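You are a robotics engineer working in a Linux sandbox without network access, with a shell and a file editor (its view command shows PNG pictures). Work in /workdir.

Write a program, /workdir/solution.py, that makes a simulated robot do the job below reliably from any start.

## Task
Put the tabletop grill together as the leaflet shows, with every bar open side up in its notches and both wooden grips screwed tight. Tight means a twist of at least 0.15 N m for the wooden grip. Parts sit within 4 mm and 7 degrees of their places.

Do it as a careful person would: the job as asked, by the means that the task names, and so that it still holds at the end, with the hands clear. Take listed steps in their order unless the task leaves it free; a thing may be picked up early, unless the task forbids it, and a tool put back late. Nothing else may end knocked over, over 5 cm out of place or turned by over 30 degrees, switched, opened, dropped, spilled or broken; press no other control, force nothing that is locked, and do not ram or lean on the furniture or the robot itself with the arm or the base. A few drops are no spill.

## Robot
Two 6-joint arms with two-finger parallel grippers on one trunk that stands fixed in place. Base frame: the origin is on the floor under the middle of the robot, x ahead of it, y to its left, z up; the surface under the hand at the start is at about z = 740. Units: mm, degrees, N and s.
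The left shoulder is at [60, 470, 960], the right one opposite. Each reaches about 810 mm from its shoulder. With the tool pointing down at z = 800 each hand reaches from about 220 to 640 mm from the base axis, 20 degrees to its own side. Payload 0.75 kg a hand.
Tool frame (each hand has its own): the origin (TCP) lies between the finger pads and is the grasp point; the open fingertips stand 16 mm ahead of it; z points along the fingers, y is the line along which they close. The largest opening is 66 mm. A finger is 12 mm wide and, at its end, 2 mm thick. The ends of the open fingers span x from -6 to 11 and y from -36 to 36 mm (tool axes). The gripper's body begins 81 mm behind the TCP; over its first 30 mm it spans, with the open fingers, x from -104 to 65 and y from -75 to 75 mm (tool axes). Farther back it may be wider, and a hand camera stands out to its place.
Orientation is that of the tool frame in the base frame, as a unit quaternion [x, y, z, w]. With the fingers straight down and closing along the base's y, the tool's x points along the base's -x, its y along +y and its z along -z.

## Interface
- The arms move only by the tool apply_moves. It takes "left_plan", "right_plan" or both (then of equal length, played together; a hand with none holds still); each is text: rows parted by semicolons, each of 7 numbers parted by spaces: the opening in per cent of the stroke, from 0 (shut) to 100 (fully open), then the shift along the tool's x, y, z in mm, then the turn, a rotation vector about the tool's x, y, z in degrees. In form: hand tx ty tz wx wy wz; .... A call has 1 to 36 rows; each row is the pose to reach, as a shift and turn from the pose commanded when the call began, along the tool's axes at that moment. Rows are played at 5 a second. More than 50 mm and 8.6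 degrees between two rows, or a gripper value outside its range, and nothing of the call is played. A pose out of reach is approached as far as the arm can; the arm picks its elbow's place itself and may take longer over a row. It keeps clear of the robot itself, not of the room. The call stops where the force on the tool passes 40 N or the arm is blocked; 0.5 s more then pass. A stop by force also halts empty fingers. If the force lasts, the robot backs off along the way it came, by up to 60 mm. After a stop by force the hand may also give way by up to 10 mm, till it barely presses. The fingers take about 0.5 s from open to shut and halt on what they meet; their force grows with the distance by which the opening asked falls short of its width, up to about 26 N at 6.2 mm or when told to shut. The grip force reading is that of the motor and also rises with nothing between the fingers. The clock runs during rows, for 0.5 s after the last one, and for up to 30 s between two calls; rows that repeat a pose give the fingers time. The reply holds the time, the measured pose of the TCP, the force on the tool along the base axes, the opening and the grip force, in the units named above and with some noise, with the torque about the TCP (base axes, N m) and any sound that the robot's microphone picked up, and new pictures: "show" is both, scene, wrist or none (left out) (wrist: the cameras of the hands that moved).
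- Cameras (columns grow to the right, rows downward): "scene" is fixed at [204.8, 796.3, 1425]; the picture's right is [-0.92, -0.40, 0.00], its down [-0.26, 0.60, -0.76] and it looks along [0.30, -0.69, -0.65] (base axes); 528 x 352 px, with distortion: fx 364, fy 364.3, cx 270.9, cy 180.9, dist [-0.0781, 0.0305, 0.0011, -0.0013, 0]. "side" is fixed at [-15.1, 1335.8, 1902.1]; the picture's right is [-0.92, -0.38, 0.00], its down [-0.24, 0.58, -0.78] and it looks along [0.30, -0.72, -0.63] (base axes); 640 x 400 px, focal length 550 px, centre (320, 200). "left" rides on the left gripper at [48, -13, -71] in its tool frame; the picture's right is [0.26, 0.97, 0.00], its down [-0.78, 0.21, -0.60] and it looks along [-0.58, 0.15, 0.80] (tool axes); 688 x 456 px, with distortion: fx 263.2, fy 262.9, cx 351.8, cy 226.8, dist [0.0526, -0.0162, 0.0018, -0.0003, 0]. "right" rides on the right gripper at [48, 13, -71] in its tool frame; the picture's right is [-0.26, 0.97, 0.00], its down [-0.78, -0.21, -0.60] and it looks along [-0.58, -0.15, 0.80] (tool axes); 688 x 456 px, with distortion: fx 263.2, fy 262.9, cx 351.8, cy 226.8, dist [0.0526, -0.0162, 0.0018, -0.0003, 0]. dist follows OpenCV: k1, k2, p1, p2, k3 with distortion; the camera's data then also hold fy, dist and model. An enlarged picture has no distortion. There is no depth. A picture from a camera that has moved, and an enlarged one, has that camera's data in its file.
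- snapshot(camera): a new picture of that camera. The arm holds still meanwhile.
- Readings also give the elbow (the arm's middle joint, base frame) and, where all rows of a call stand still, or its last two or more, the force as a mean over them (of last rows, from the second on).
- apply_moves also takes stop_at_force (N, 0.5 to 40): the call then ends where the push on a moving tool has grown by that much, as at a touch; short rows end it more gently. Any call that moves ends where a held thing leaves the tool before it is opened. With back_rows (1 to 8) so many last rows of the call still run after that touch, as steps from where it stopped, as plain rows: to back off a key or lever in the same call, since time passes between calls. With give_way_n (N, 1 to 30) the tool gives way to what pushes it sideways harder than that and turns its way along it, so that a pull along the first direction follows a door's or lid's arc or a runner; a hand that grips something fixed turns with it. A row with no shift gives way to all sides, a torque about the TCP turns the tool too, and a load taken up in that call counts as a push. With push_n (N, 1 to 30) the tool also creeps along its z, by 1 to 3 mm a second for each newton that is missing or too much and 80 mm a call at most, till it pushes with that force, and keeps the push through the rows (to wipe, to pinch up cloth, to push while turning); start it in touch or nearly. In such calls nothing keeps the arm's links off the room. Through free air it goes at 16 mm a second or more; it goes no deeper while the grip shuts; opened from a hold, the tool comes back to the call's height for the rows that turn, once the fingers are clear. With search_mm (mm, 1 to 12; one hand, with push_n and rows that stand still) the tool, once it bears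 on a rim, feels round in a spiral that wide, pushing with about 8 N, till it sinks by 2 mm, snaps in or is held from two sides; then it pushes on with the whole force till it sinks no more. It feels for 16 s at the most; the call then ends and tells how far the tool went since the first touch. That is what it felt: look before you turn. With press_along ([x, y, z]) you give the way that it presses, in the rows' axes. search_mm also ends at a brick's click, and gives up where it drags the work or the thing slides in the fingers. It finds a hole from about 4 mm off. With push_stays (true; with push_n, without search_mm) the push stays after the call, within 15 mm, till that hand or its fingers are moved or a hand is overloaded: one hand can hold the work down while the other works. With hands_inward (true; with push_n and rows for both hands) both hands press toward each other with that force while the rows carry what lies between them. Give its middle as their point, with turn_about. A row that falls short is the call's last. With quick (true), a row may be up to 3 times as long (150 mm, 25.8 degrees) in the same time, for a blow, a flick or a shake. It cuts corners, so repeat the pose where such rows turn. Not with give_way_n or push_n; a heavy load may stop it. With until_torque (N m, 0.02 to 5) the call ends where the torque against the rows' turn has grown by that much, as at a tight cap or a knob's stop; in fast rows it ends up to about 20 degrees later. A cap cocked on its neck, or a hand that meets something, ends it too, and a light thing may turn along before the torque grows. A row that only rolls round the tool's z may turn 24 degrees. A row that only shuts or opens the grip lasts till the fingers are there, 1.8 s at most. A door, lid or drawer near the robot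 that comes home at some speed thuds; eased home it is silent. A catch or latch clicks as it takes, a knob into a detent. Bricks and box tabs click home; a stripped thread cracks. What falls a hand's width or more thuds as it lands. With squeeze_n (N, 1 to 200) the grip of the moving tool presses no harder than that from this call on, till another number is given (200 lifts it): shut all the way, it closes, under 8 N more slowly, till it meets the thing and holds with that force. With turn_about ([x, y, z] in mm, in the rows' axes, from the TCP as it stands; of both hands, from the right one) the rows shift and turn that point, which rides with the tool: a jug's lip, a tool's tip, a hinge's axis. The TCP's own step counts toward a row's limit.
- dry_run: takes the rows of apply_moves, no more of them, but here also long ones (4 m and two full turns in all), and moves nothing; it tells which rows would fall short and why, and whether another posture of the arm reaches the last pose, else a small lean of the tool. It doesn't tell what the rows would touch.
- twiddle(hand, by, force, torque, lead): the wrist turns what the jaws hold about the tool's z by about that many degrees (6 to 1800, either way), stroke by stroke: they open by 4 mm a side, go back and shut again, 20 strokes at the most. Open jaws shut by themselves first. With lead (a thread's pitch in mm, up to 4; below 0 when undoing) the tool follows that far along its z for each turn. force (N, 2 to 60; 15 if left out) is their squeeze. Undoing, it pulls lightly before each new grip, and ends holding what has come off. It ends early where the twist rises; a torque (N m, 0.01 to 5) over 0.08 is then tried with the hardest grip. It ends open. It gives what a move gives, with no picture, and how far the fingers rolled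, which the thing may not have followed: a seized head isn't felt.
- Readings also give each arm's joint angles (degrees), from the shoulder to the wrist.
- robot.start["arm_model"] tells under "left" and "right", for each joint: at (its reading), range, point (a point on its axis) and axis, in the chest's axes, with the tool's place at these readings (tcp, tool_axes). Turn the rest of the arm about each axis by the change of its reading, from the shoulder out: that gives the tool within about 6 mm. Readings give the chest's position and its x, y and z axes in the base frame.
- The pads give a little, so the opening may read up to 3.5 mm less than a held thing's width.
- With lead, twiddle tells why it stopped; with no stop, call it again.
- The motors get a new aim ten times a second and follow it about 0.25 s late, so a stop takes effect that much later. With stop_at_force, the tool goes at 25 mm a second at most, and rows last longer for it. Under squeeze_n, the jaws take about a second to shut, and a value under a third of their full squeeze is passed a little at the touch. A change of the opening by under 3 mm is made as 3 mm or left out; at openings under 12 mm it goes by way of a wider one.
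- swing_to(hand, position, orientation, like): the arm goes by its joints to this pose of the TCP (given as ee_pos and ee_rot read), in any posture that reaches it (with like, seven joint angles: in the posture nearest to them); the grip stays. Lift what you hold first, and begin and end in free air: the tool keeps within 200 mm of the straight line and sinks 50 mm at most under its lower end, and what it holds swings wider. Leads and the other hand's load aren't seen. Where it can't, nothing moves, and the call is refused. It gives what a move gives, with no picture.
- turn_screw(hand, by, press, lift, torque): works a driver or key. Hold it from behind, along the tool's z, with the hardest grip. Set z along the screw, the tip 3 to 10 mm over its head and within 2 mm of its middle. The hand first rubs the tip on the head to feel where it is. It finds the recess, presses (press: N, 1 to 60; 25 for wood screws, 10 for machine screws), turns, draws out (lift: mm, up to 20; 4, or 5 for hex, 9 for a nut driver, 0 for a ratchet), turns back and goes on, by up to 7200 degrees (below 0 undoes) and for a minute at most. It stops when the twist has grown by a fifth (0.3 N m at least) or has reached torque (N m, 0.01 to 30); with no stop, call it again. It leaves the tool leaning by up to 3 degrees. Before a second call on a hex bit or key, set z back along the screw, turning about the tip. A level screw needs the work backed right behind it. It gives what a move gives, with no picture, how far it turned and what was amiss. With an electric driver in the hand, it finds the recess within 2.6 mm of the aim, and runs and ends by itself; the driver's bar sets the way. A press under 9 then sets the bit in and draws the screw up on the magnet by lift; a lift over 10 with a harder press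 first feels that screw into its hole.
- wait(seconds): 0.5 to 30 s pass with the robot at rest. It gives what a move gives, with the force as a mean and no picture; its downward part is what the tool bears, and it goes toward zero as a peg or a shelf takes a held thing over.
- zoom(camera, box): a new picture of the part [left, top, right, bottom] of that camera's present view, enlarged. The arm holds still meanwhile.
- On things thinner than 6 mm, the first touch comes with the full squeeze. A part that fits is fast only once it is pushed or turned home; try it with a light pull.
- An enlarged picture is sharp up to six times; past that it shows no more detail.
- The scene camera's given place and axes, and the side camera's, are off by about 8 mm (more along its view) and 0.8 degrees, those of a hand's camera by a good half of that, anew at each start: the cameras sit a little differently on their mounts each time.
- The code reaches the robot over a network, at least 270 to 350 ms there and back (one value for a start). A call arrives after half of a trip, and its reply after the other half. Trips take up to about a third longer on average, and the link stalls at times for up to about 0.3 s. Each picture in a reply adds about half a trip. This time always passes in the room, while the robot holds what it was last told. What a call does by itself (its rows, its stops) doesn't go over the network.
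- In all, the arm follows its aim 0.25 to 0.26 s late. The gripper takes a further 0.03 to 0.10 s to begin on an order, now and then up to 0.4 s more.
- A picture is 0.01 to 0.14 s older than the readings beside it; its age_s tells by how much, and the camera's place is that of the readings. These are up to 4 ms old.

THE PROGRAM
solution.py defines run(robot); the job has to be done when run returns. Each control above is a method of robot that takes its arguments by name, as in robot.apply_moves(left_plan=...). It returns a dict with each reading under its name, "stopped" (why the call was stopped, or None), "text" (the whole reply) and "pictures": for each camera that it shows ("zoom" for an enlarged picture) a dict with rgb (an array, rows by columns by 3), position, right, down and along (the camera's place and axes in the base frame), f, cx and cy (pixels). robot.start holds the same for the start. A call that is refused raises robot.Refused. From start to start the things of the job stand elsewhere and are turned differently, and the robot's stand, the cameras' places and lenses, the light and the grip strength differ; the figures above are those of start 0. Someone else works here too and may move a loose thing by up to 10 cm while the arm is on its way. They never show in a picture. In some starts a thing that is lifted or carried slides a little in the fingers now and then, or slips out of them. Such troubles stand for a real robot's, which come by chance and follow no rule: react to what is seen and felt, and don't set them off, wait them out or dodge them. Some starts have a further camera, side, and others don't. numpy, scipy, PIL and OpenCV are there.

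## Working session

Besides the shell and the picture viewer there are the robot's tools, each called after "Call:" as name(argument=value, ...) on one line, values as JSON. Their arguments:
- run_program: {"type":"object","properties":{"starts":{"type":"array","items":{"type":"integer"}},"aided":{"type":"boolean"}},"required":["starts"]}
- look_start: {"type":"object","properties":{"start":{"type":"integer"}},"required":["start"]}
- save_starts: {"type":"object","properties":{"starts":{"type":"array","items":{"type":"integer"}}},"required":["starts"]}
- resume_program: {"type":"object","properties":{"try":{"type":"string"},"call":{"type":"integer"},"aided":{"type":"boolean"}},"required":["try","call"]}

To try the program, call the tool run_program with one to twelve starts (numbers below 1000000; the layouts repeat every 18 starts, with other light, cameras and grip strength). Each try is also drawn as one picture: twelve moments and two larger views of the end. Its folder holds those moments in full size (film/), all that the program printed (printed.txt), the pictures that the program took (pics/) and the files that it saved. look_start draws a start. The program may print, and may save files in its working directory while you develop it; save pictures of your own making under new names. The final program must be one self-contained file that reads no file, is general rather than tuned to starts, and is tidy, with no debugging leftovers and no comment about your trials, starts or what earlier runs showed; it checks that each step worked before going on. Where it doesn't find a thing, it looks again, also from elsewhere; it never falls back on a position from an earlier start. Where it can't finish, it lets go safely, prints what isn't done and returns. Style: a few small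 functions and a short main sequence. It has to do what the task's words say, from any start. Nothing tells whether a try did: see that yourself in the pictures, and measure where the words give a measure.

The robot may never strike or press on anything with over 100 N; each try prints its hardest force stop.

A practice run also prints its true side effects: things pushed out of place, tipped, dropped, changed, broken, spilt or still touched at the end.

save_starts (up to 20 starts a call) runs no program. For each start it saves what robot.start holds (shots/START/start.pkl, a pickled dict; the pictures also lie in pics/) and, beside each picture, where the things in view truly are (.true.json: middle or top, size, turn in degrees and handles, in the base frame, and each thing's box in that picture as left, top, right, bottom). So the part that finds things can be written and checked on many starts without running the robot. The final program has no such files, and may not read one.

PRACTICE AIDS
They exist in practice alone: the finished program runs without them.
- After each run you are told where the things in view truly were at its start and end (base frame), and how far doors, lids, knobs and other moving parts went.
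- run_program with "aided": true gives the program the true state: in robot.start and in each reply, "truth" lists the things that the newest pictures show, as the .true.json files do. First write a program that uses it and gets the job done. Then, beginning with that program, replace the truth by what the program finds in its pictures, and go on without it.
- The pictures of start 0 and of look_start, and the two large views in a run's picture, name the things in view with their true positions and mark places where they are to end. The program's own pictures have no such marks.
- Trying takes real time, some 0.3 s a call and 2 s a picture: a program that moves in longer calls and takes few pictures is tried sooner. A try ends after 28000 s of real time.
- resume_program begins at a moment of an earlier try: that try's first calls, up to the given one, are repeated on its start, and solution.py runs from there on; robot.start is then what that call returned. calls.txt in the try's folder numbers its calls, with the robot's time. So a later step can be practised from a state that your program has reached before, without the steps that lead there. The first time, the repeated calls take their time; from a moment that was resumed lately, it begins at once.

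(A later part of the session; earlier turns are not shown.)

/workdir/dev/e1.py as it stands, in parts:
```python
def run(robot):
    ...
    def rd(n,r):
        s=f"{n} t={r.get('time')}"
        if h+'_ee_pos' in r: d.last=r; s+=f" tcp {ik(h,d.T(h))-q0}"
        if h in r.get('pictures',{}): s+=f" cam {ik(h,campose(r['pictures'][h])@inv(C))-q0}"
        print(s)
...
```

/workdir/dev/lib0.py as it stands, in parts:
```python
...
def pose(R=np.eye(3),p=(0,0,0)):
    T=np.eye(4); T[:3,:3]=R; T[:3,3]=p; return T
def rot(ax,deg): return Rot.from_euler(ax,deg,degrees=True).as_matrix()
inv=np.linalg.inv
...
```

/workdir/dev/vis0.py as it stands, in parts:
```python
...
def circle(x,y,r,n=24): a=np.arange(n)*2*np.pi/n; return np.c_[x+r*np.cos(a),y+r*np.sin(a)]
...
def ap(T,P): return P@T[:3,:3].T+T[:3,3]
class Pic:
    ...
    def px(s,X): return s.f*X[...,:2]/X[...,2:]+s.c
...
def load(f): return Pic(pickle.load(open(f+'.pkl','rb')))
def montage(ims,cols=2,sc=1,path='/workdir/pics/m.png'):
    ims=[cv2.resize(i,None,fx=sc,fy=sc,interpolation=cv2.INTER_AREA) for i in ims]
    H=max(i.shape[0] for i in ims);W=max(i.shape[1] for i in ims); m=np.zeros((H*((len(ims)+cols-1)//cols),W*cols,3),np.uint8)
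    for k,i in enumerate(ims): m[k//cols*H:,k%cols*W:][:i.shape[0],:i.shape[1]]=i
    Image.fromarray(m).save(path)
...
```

View /workdir/pics/board.png

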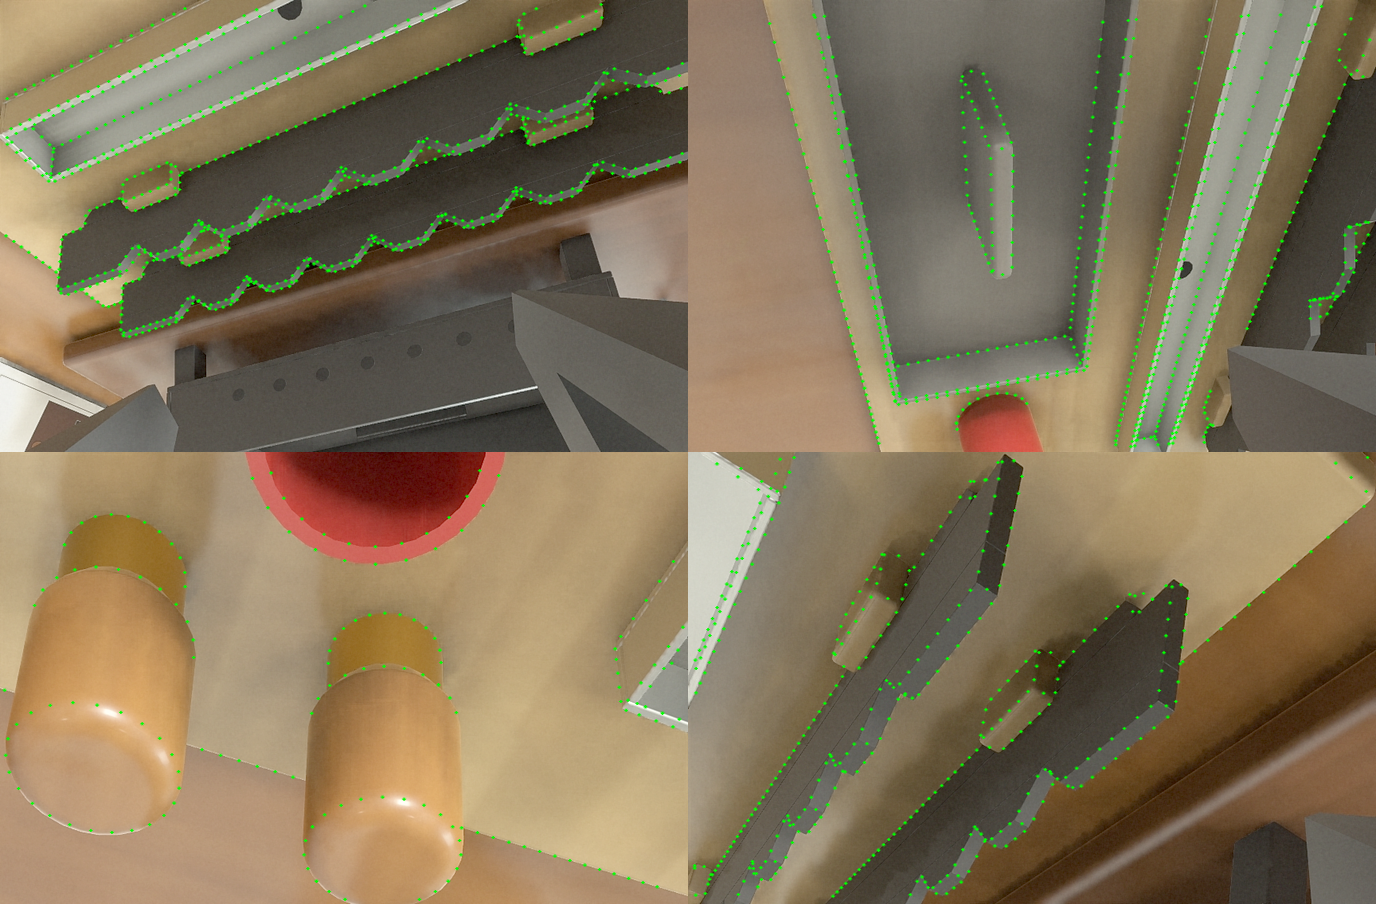

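View /workdir/pics/rack.png

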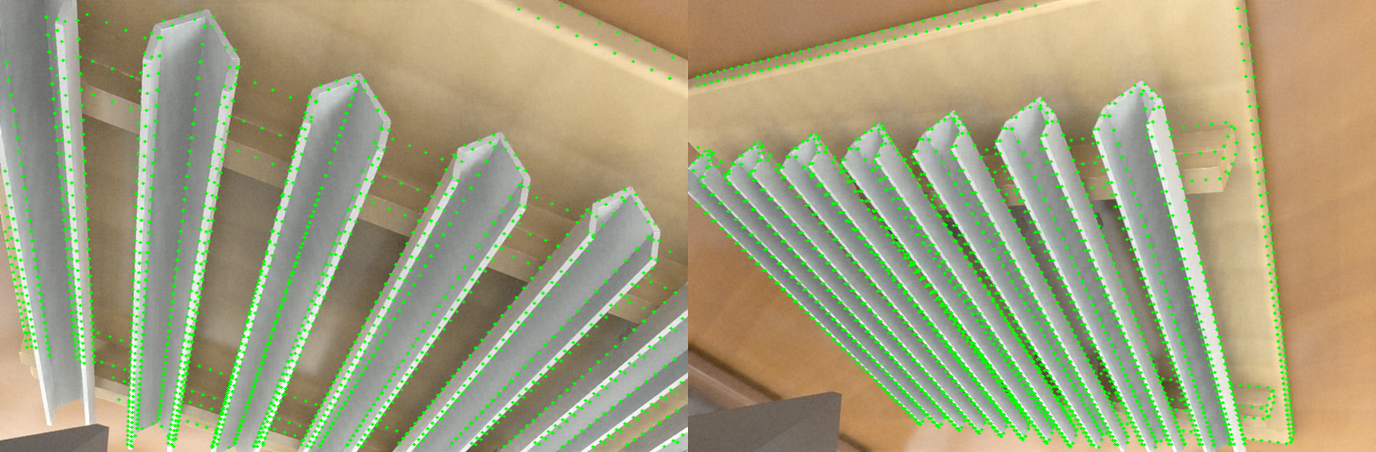

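```bash
cd /workdir/dev
cat > t8.py <<'E'
from vis0 import *
import json,glob
ims=[]
for s in range(18):
    st=pickle.load(open(f'../shots/{s}/start.pkl','rb')); p=Pic(st['pictures']['scene'])
    k=4.; gx,gy=np.meshgrid(np.arange(1000,100,-k),np.arange(750,-750,-k),indexing='ij')
    u=p.px(ap(inv(p.T),np.dstack([gx,gy,gx*0+740]))).astype(np.float32)
    im=cv2.remap(p.rgb,u[...,0],u[...,1],cv2.INTER_LINEAR); f=lambda x,y:(int((750-y)/k),int((1000-x)/k))
    for y in(470,-470): cv2.circle(im,f(60,y),int(595/k),(0,255,255),1)
    for x in(200,300,400): cv2.line(im,f(x,750),f(x,690),(255,255,255),1);cv2.line(im,f(x,-750),f(x,-690),(255,255,255),1)
    for g in glob.glob(f'../shots/{s}/pics/*.true.json'):
        for t in json.load(open(g))['things']:
            if 'firebox' in t['name'] or 'board' in t['name'] or 'leaf' in t['name']:
                T=pose(rot('z',t['yaw']),t['centre']); c=ap(T,np.array([[1,1,0],[1,-1,0],[-1,-1,0],[-1,1,0]])*t['size']/2)
                cv2.polylines(im,[np.array([f(*q[:2]) for q in c])],True,(0,255,0),1)
                if 'fire' in t['name']:
                    for q in ap(T,np.array([[168,0,0],[-168,0,0]])): cv2.circle(im,f(*q[:2]),2,(255,0,255),-1)
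                if 'leaf' in t['name']: print(s,t)
    cv2.putText(im,str(s),(5,20),0,.7,(255,255,0),2); ims.append(im)
montage(ims,4)
E
python3 t8.py
```

```text
(no output)
```

View /workdir/pics/m.png

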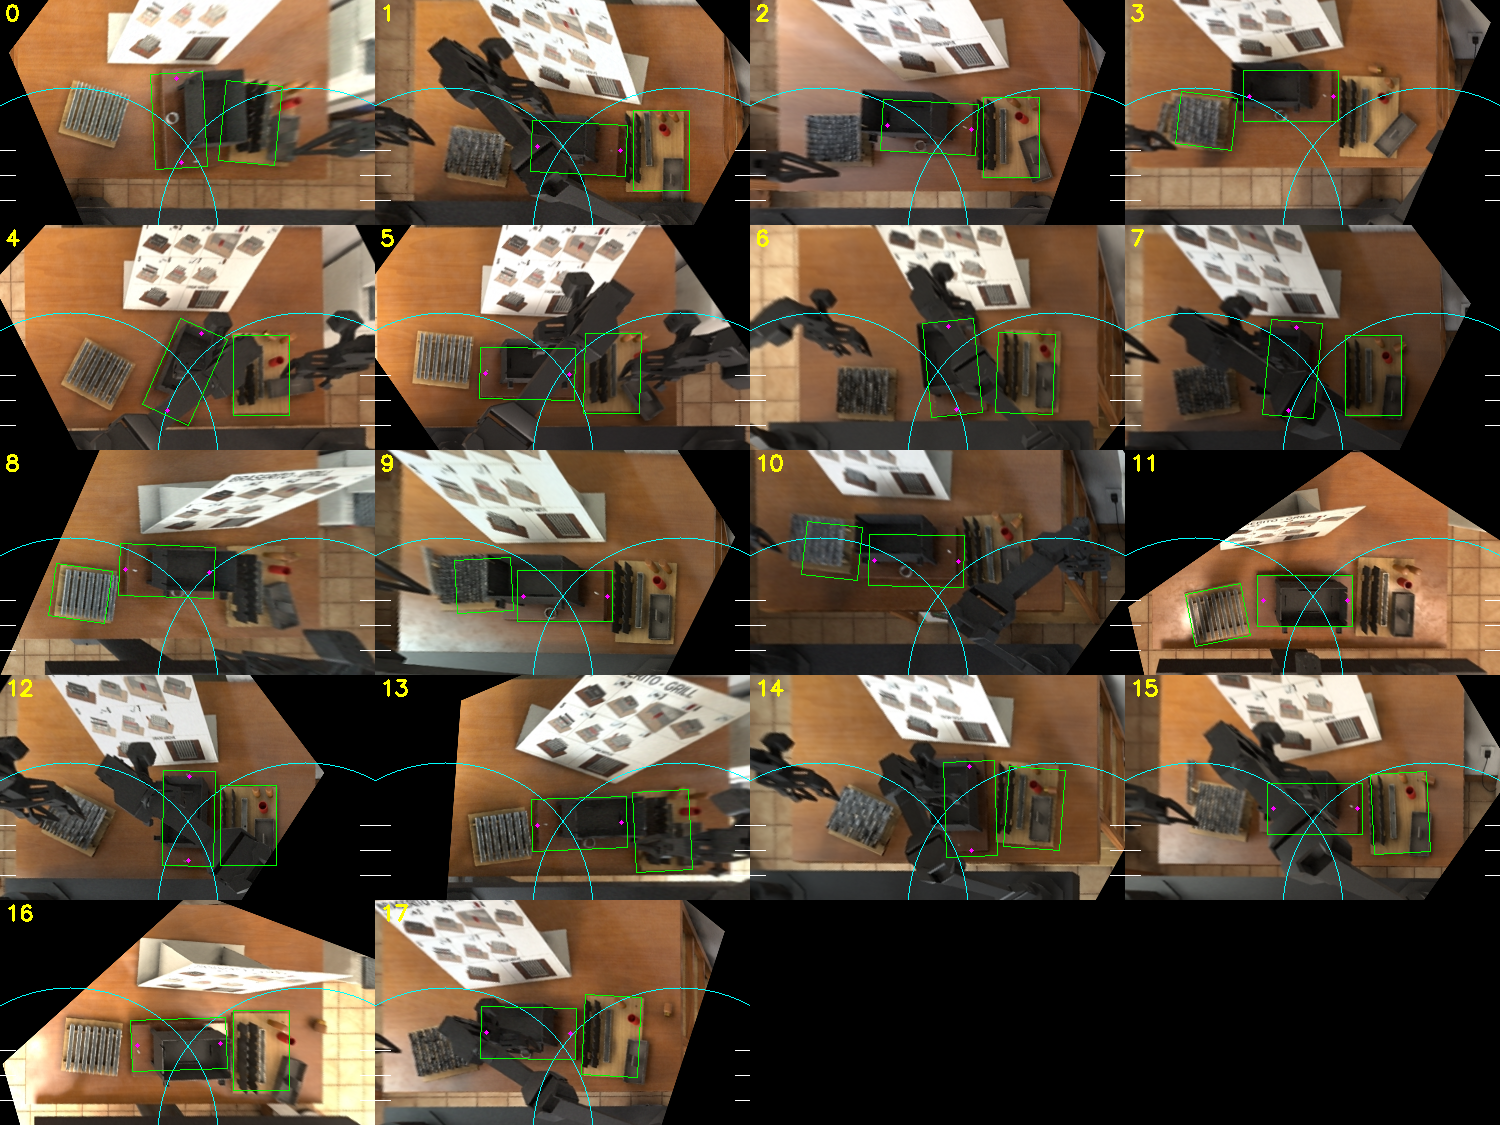

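```bash
cd /workdir; ls -la . dev runs; cat dev/lib0.py
```

```text
.:
total 40
drwxr-xr-x  7 agent agent 4096 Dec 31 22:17 .
drwxr-xr-x 22 root  root  4096 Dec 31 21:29 ..
drwxr-xr-x  2 agent agent 4096 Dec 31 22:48 dev
drwxr-xr-x  2 agent agent 4096 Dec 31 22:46 pics
drwxr-xr-x 11 agent agent 4096 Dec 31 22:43 runs
drwxr-xr-x 20 agent agent 4096 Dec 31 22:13 shots
-rw-r--r--  1 agent agent 5561 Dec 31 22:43 solution.py
drwxr-xr-x  3 agent agent 4096 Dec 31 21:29 start0
-rw-r--r--  1 agent agent  896 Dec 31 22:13 summ.py

dev:
total 209308
drwxr-xr-x 2 agent agent      4096 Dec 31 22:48 .
drwxr-xr-x 7 agent agent      4096 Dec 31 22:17 ..
-rw-r--r-- 1 agent agent      3580 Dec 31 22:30 ba0.py
-rw-r--r-- 1 agent agent    526844 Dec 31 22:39 cal.pkl
-rw-r--r-- 1 agent agent       824 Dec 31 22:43 e1.py
-rw-r--r-- 1 agent agent      1457 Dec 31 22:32 fb0.py
-rw-r--r-- 1 agent agent  28001477 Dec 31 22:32 fb_views.pkl
-rw-r--r-- 1 agent agent 185690015 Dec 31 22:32 fb_views2.pkl
-rw-r--r-- 1 agent agent      3009 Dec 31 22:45 fing.py
-rw-r--r-- 1 agent agent      4737 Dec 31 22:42 lib0.py
-rwxr-xr-x 1 agent agent        61 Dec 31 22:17 mk.sh
-rw-r--r-- 1 agent agent       491 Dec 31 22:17 mont.py
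-rw-r--r-- 1 agent agent      3019 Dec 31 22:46 parts0.py
-rw-r--r-- 1 agent agent      1197 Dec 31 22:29 plot.py
-rw-r--r-- 1 agent agent       484 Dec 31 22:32 t1.py
-rw-r--r-- 1 agent agent      1160 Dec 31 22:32 t2.py
-rw-r--r-- 1 agent agent       732 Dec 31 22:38 t3.py
-rw-r--r-- 1 agent agent      1720 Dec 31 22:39 t4.py
-rw-r--r-- 1 agent agent      1902 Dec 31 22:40 t5.py
-rw-r--r-- 1 agent agent      2326 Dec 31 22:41 t6.py
-rw-r--r-- 1 agent agent      2473 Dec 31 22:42 t6b.py
-rw-r--r-- 1 agent agent       876 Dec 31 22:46 t7.py
-rw-r--r-- 1 agent agent      1300 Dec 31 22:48 t8.py
-rw-r--r-- 1 agent agent      9841 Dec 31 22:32 vis0.py

runs:
total 44
drwxr-xr-x 11 agent agent 4096 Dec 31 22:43 .
drwxr-xr-x  7 agent agent 4096 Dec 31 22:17 ..
drwxr-xr-x  4 agent agent 4096 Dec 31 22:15 002_start0
drwxr-xr-x  4 agent agent 4096 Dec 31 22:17 003_start0
drwxr-xr-x  4 agent agent 4096 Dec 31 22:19 004_start0
drwxr-xr-x  4 agent agent 4096 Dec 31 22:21 005_start12
drwxr-xr-x  4 agent agent 4096 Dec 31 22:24 006_start0
drwxr-xr-x  4 agent agent 4096 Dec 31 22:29 007_start11
drwxr-xr-x  4 agent agent 4096 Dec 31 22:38 008_start11
drwxr-xr-x  4 agent agent 4096 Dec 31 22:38 008_start12
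drwxr-xr-x  4 agent agent 4096 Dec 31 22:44 009_start11
import numpy as np, pickle, cv2
from scipy.spatial.transform import Rotation as Rot
from PIL import Image
np.set_printoptions(precision=2,suppress=True,linewidth=160)
SIGN={'left':-1,'right':1}
def unit(v):
    v=np.asarray(v,float); return v/np.linalg.norm(v)
def pose(R=np.eye(3),p=(0,0,0)):
    T=np.eye(4); T[:3,:3]=R; T[:3,3]=p; return T
def rot(ax,deg): return Rot.from_euler(ax,deg,degrees=True).as_matrix()
inv=np.linalg.inv
def shoulder(h): return np.array([60,-470*SIGN[h],960.])
def fk(h,q):
    s=SIGN[h]; q1,q2,q4,q5,q6,q7=q
    A=rot('z',s*q1); B=A@rot('y',q2); C=B@rot('y',q4); D=C@rot('z',s*q5)@rot('y',q6)@rot('z',s*q7)
    return pose(D,shoulder(h)+B@[59.55,0,300]+C@[0,0,300]+D@[0,0,199.74])
def ik(h,T):
    s=SIGN[h]; w=T[:3,3]-199.74*T[:3,2]-shoulder(h)
    a=np.degrees(np.arctan2(w[1],w[0])); r=np.hypot(w[0],w[1]); d=np.hypot(r,w[2]); L=np.hypot(59.55,300)
    c=(d*d-L*L-9e4)/(2*L*300)
    if abs(c)>1: return None
    e=np.arccos(c); up=np.degrees(np.arctan2(r,w[2])-np.arctan2(300*np.sin(e),L+300*np.cos(e)))
    q2=up-11.227; q4=np.degrees(e)+11.227
    M=(rot('z',a)@rot('y',q2+q4)).T@T[:3,:3]
    z=Rot.from_matrix(M).as_euler('ZYZ',degrees=True)
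    return np.array([s*a,q2,q4,s*z[0],z[1],s*z[2]])
def campose(p): return pose(np.column_stack([p['right'],p['down'],p['along']]),p['position'])
def cam_in_tool(h):
    q=[0.24915,0.19172,-0.57890,-0.75234] if h=='left' else [0.19172,0.24915,-0.75234,-0.57890]
    return pose(Rot.from_quat(q).as_matrix(),[48.2,12.6*SIGN[h],-70.8])
class Dev:
    def __init__(s,robot):
        s.r=robot; s.last=robot.start; s.grip={'left':100,'right':100}; s.log=[]
    def T(s,h): return pose(Rot.from_quat(s.last[h+'_ee_rot']).as_matrix(),s.last[h+'_ee_pos'])
    def q(s,h): return np.delete(np.array(s.last[h+'_joint angles']),2)
    def swing(s,h,T):
        q=ik(h,T)
        kw={} if q is None else dict(like=[float(x) for x in np.insert(q,2,0)])
        s.last=s.r.swing_to(hand=h,position=[float(x) for x in T[:3,3]],orientation=[float(x) for x in Rot.from_matrix(T[:3,:3]).as_quat()],**kw)
    def rel(s,h,D,step=30,astep=7,hold=0,**kw):
        v=Rot.from_matrix(D[:3,:3]).as_rotvec(degrees=True); t=D[:3,3]
        n=int(max(1,np.ceil(np.linalg.norm(t)/step),np.ceil(np.linalg.norm(v)/astep)))
        rows=[np.r_[s.grip[h],t*k/n,v*k/n] for k in list(range(1,n+1))+[n]*hold]
        s.last=s.r.apply_moves(**{h+'_plan':'; '.join(' '.join('%.3f'%x for x in r) for r in rows)},**kw)
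        if s.last['stopped']: print('stopped',s.last['stopped'])
        return s.last
    def go(s,h,T,**kw): return s.rel(h,inv(s.T(h))@T,**kw)
    def setgrip(s,h,g,**kw):
        s.grip[h]=g; return s.rel(h,np.eye(4),**kw)
    def snap(s,cam,name=None,box=None):
        r=s.r.snapshot(camera=cam) if box is None else s.r.zoom(camera=cam,box=[int(b) for b in box])
        p=dict(r['pictures'][cam if box is None else 'zoom']); p['cam']=cam; p['box']=box
        p['read']={k:v for k,v in r.items() if k not in('pictures','text','arm_model')}
        if 'left_ee_pos' in r: s.last=r
        else: p['read']={k:v for k,v in s.last.items() if k not in('pictures','text','arm_model')}
        if name:
            pickle.dump(p,open(name+'.pkl','wb')); Image.fromarray(p['rgb']).save(name+'.png')
        return p
    def zoom_at(s,cam,pic,X,half,name):
        c=(inv(campose(pic))@np.r_[X,1])[:3]; u=pic['f']*c[:2]/c[2]+[pic['cx'],pic['cy']]
        H,W=pic['rgb'].shape[:2]; hw=half; hh=half*H/W
        u=np.clip(u,[hw,hh],[W-hw,H-hh])
        return s.snap(cam,name,[u[0]-hw,u[1]-hh,u[0]+hw,u[1]+hh])
def toolpose(h,p,tilt=0,roll=0):
    """tool leaning outward in the arm's plane; roll 0: camera toward the shoulder"""
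    d=np.asarray(p,float)-shoulder(h); a=np.degrees(np.arctan2(d[1],d[0]))
    return pose(rot('z',a)@rot('y',180-tilt)@rot('z',roll),p)
def look(h,target,dist,az,el,px=(344,90),spin=0):
    """tool pose that puts target at pixel px; camera sits at azimuth az, elevation el from the target"""
    d=np.array([np.cos(np.radians(el))*np.cos(np.radians(az)),np.cos(np.radians(el))*np.sin(np.radians(az)),np.sin(np.radians(el))])
    C=cam_in_tool(h); ray=C[:3,:3]@unit([(px[0]-344)/263,(px[1]-228)/263,1])
    best=None
    R0=Rot.align_vectors([-d],[ray])[0].as_matrix()
    for a in np.arange(-180,180,5):
        R=Rot.from_rotvec(d*a,degrees=True).as_matrix()@R0
        T=pose(R,np.array(target)+d*dist-R@C[:3,3]); q=ik(h,T)
        if q is None or abs(q[3])>100 or q[4]>120 or abs(q[5])>170 or q[1]>68 or q[2]<20: continue
        c=R[2,2]*100+abs(q[3])*0.2+abs(q[5])*0.05
        if best is None or c<best[0]: best=(c,T)
    return None if best is None else best[1]
def truth(robot,name): return [t for t in robot.start['truth'] if t['name']==name]
```

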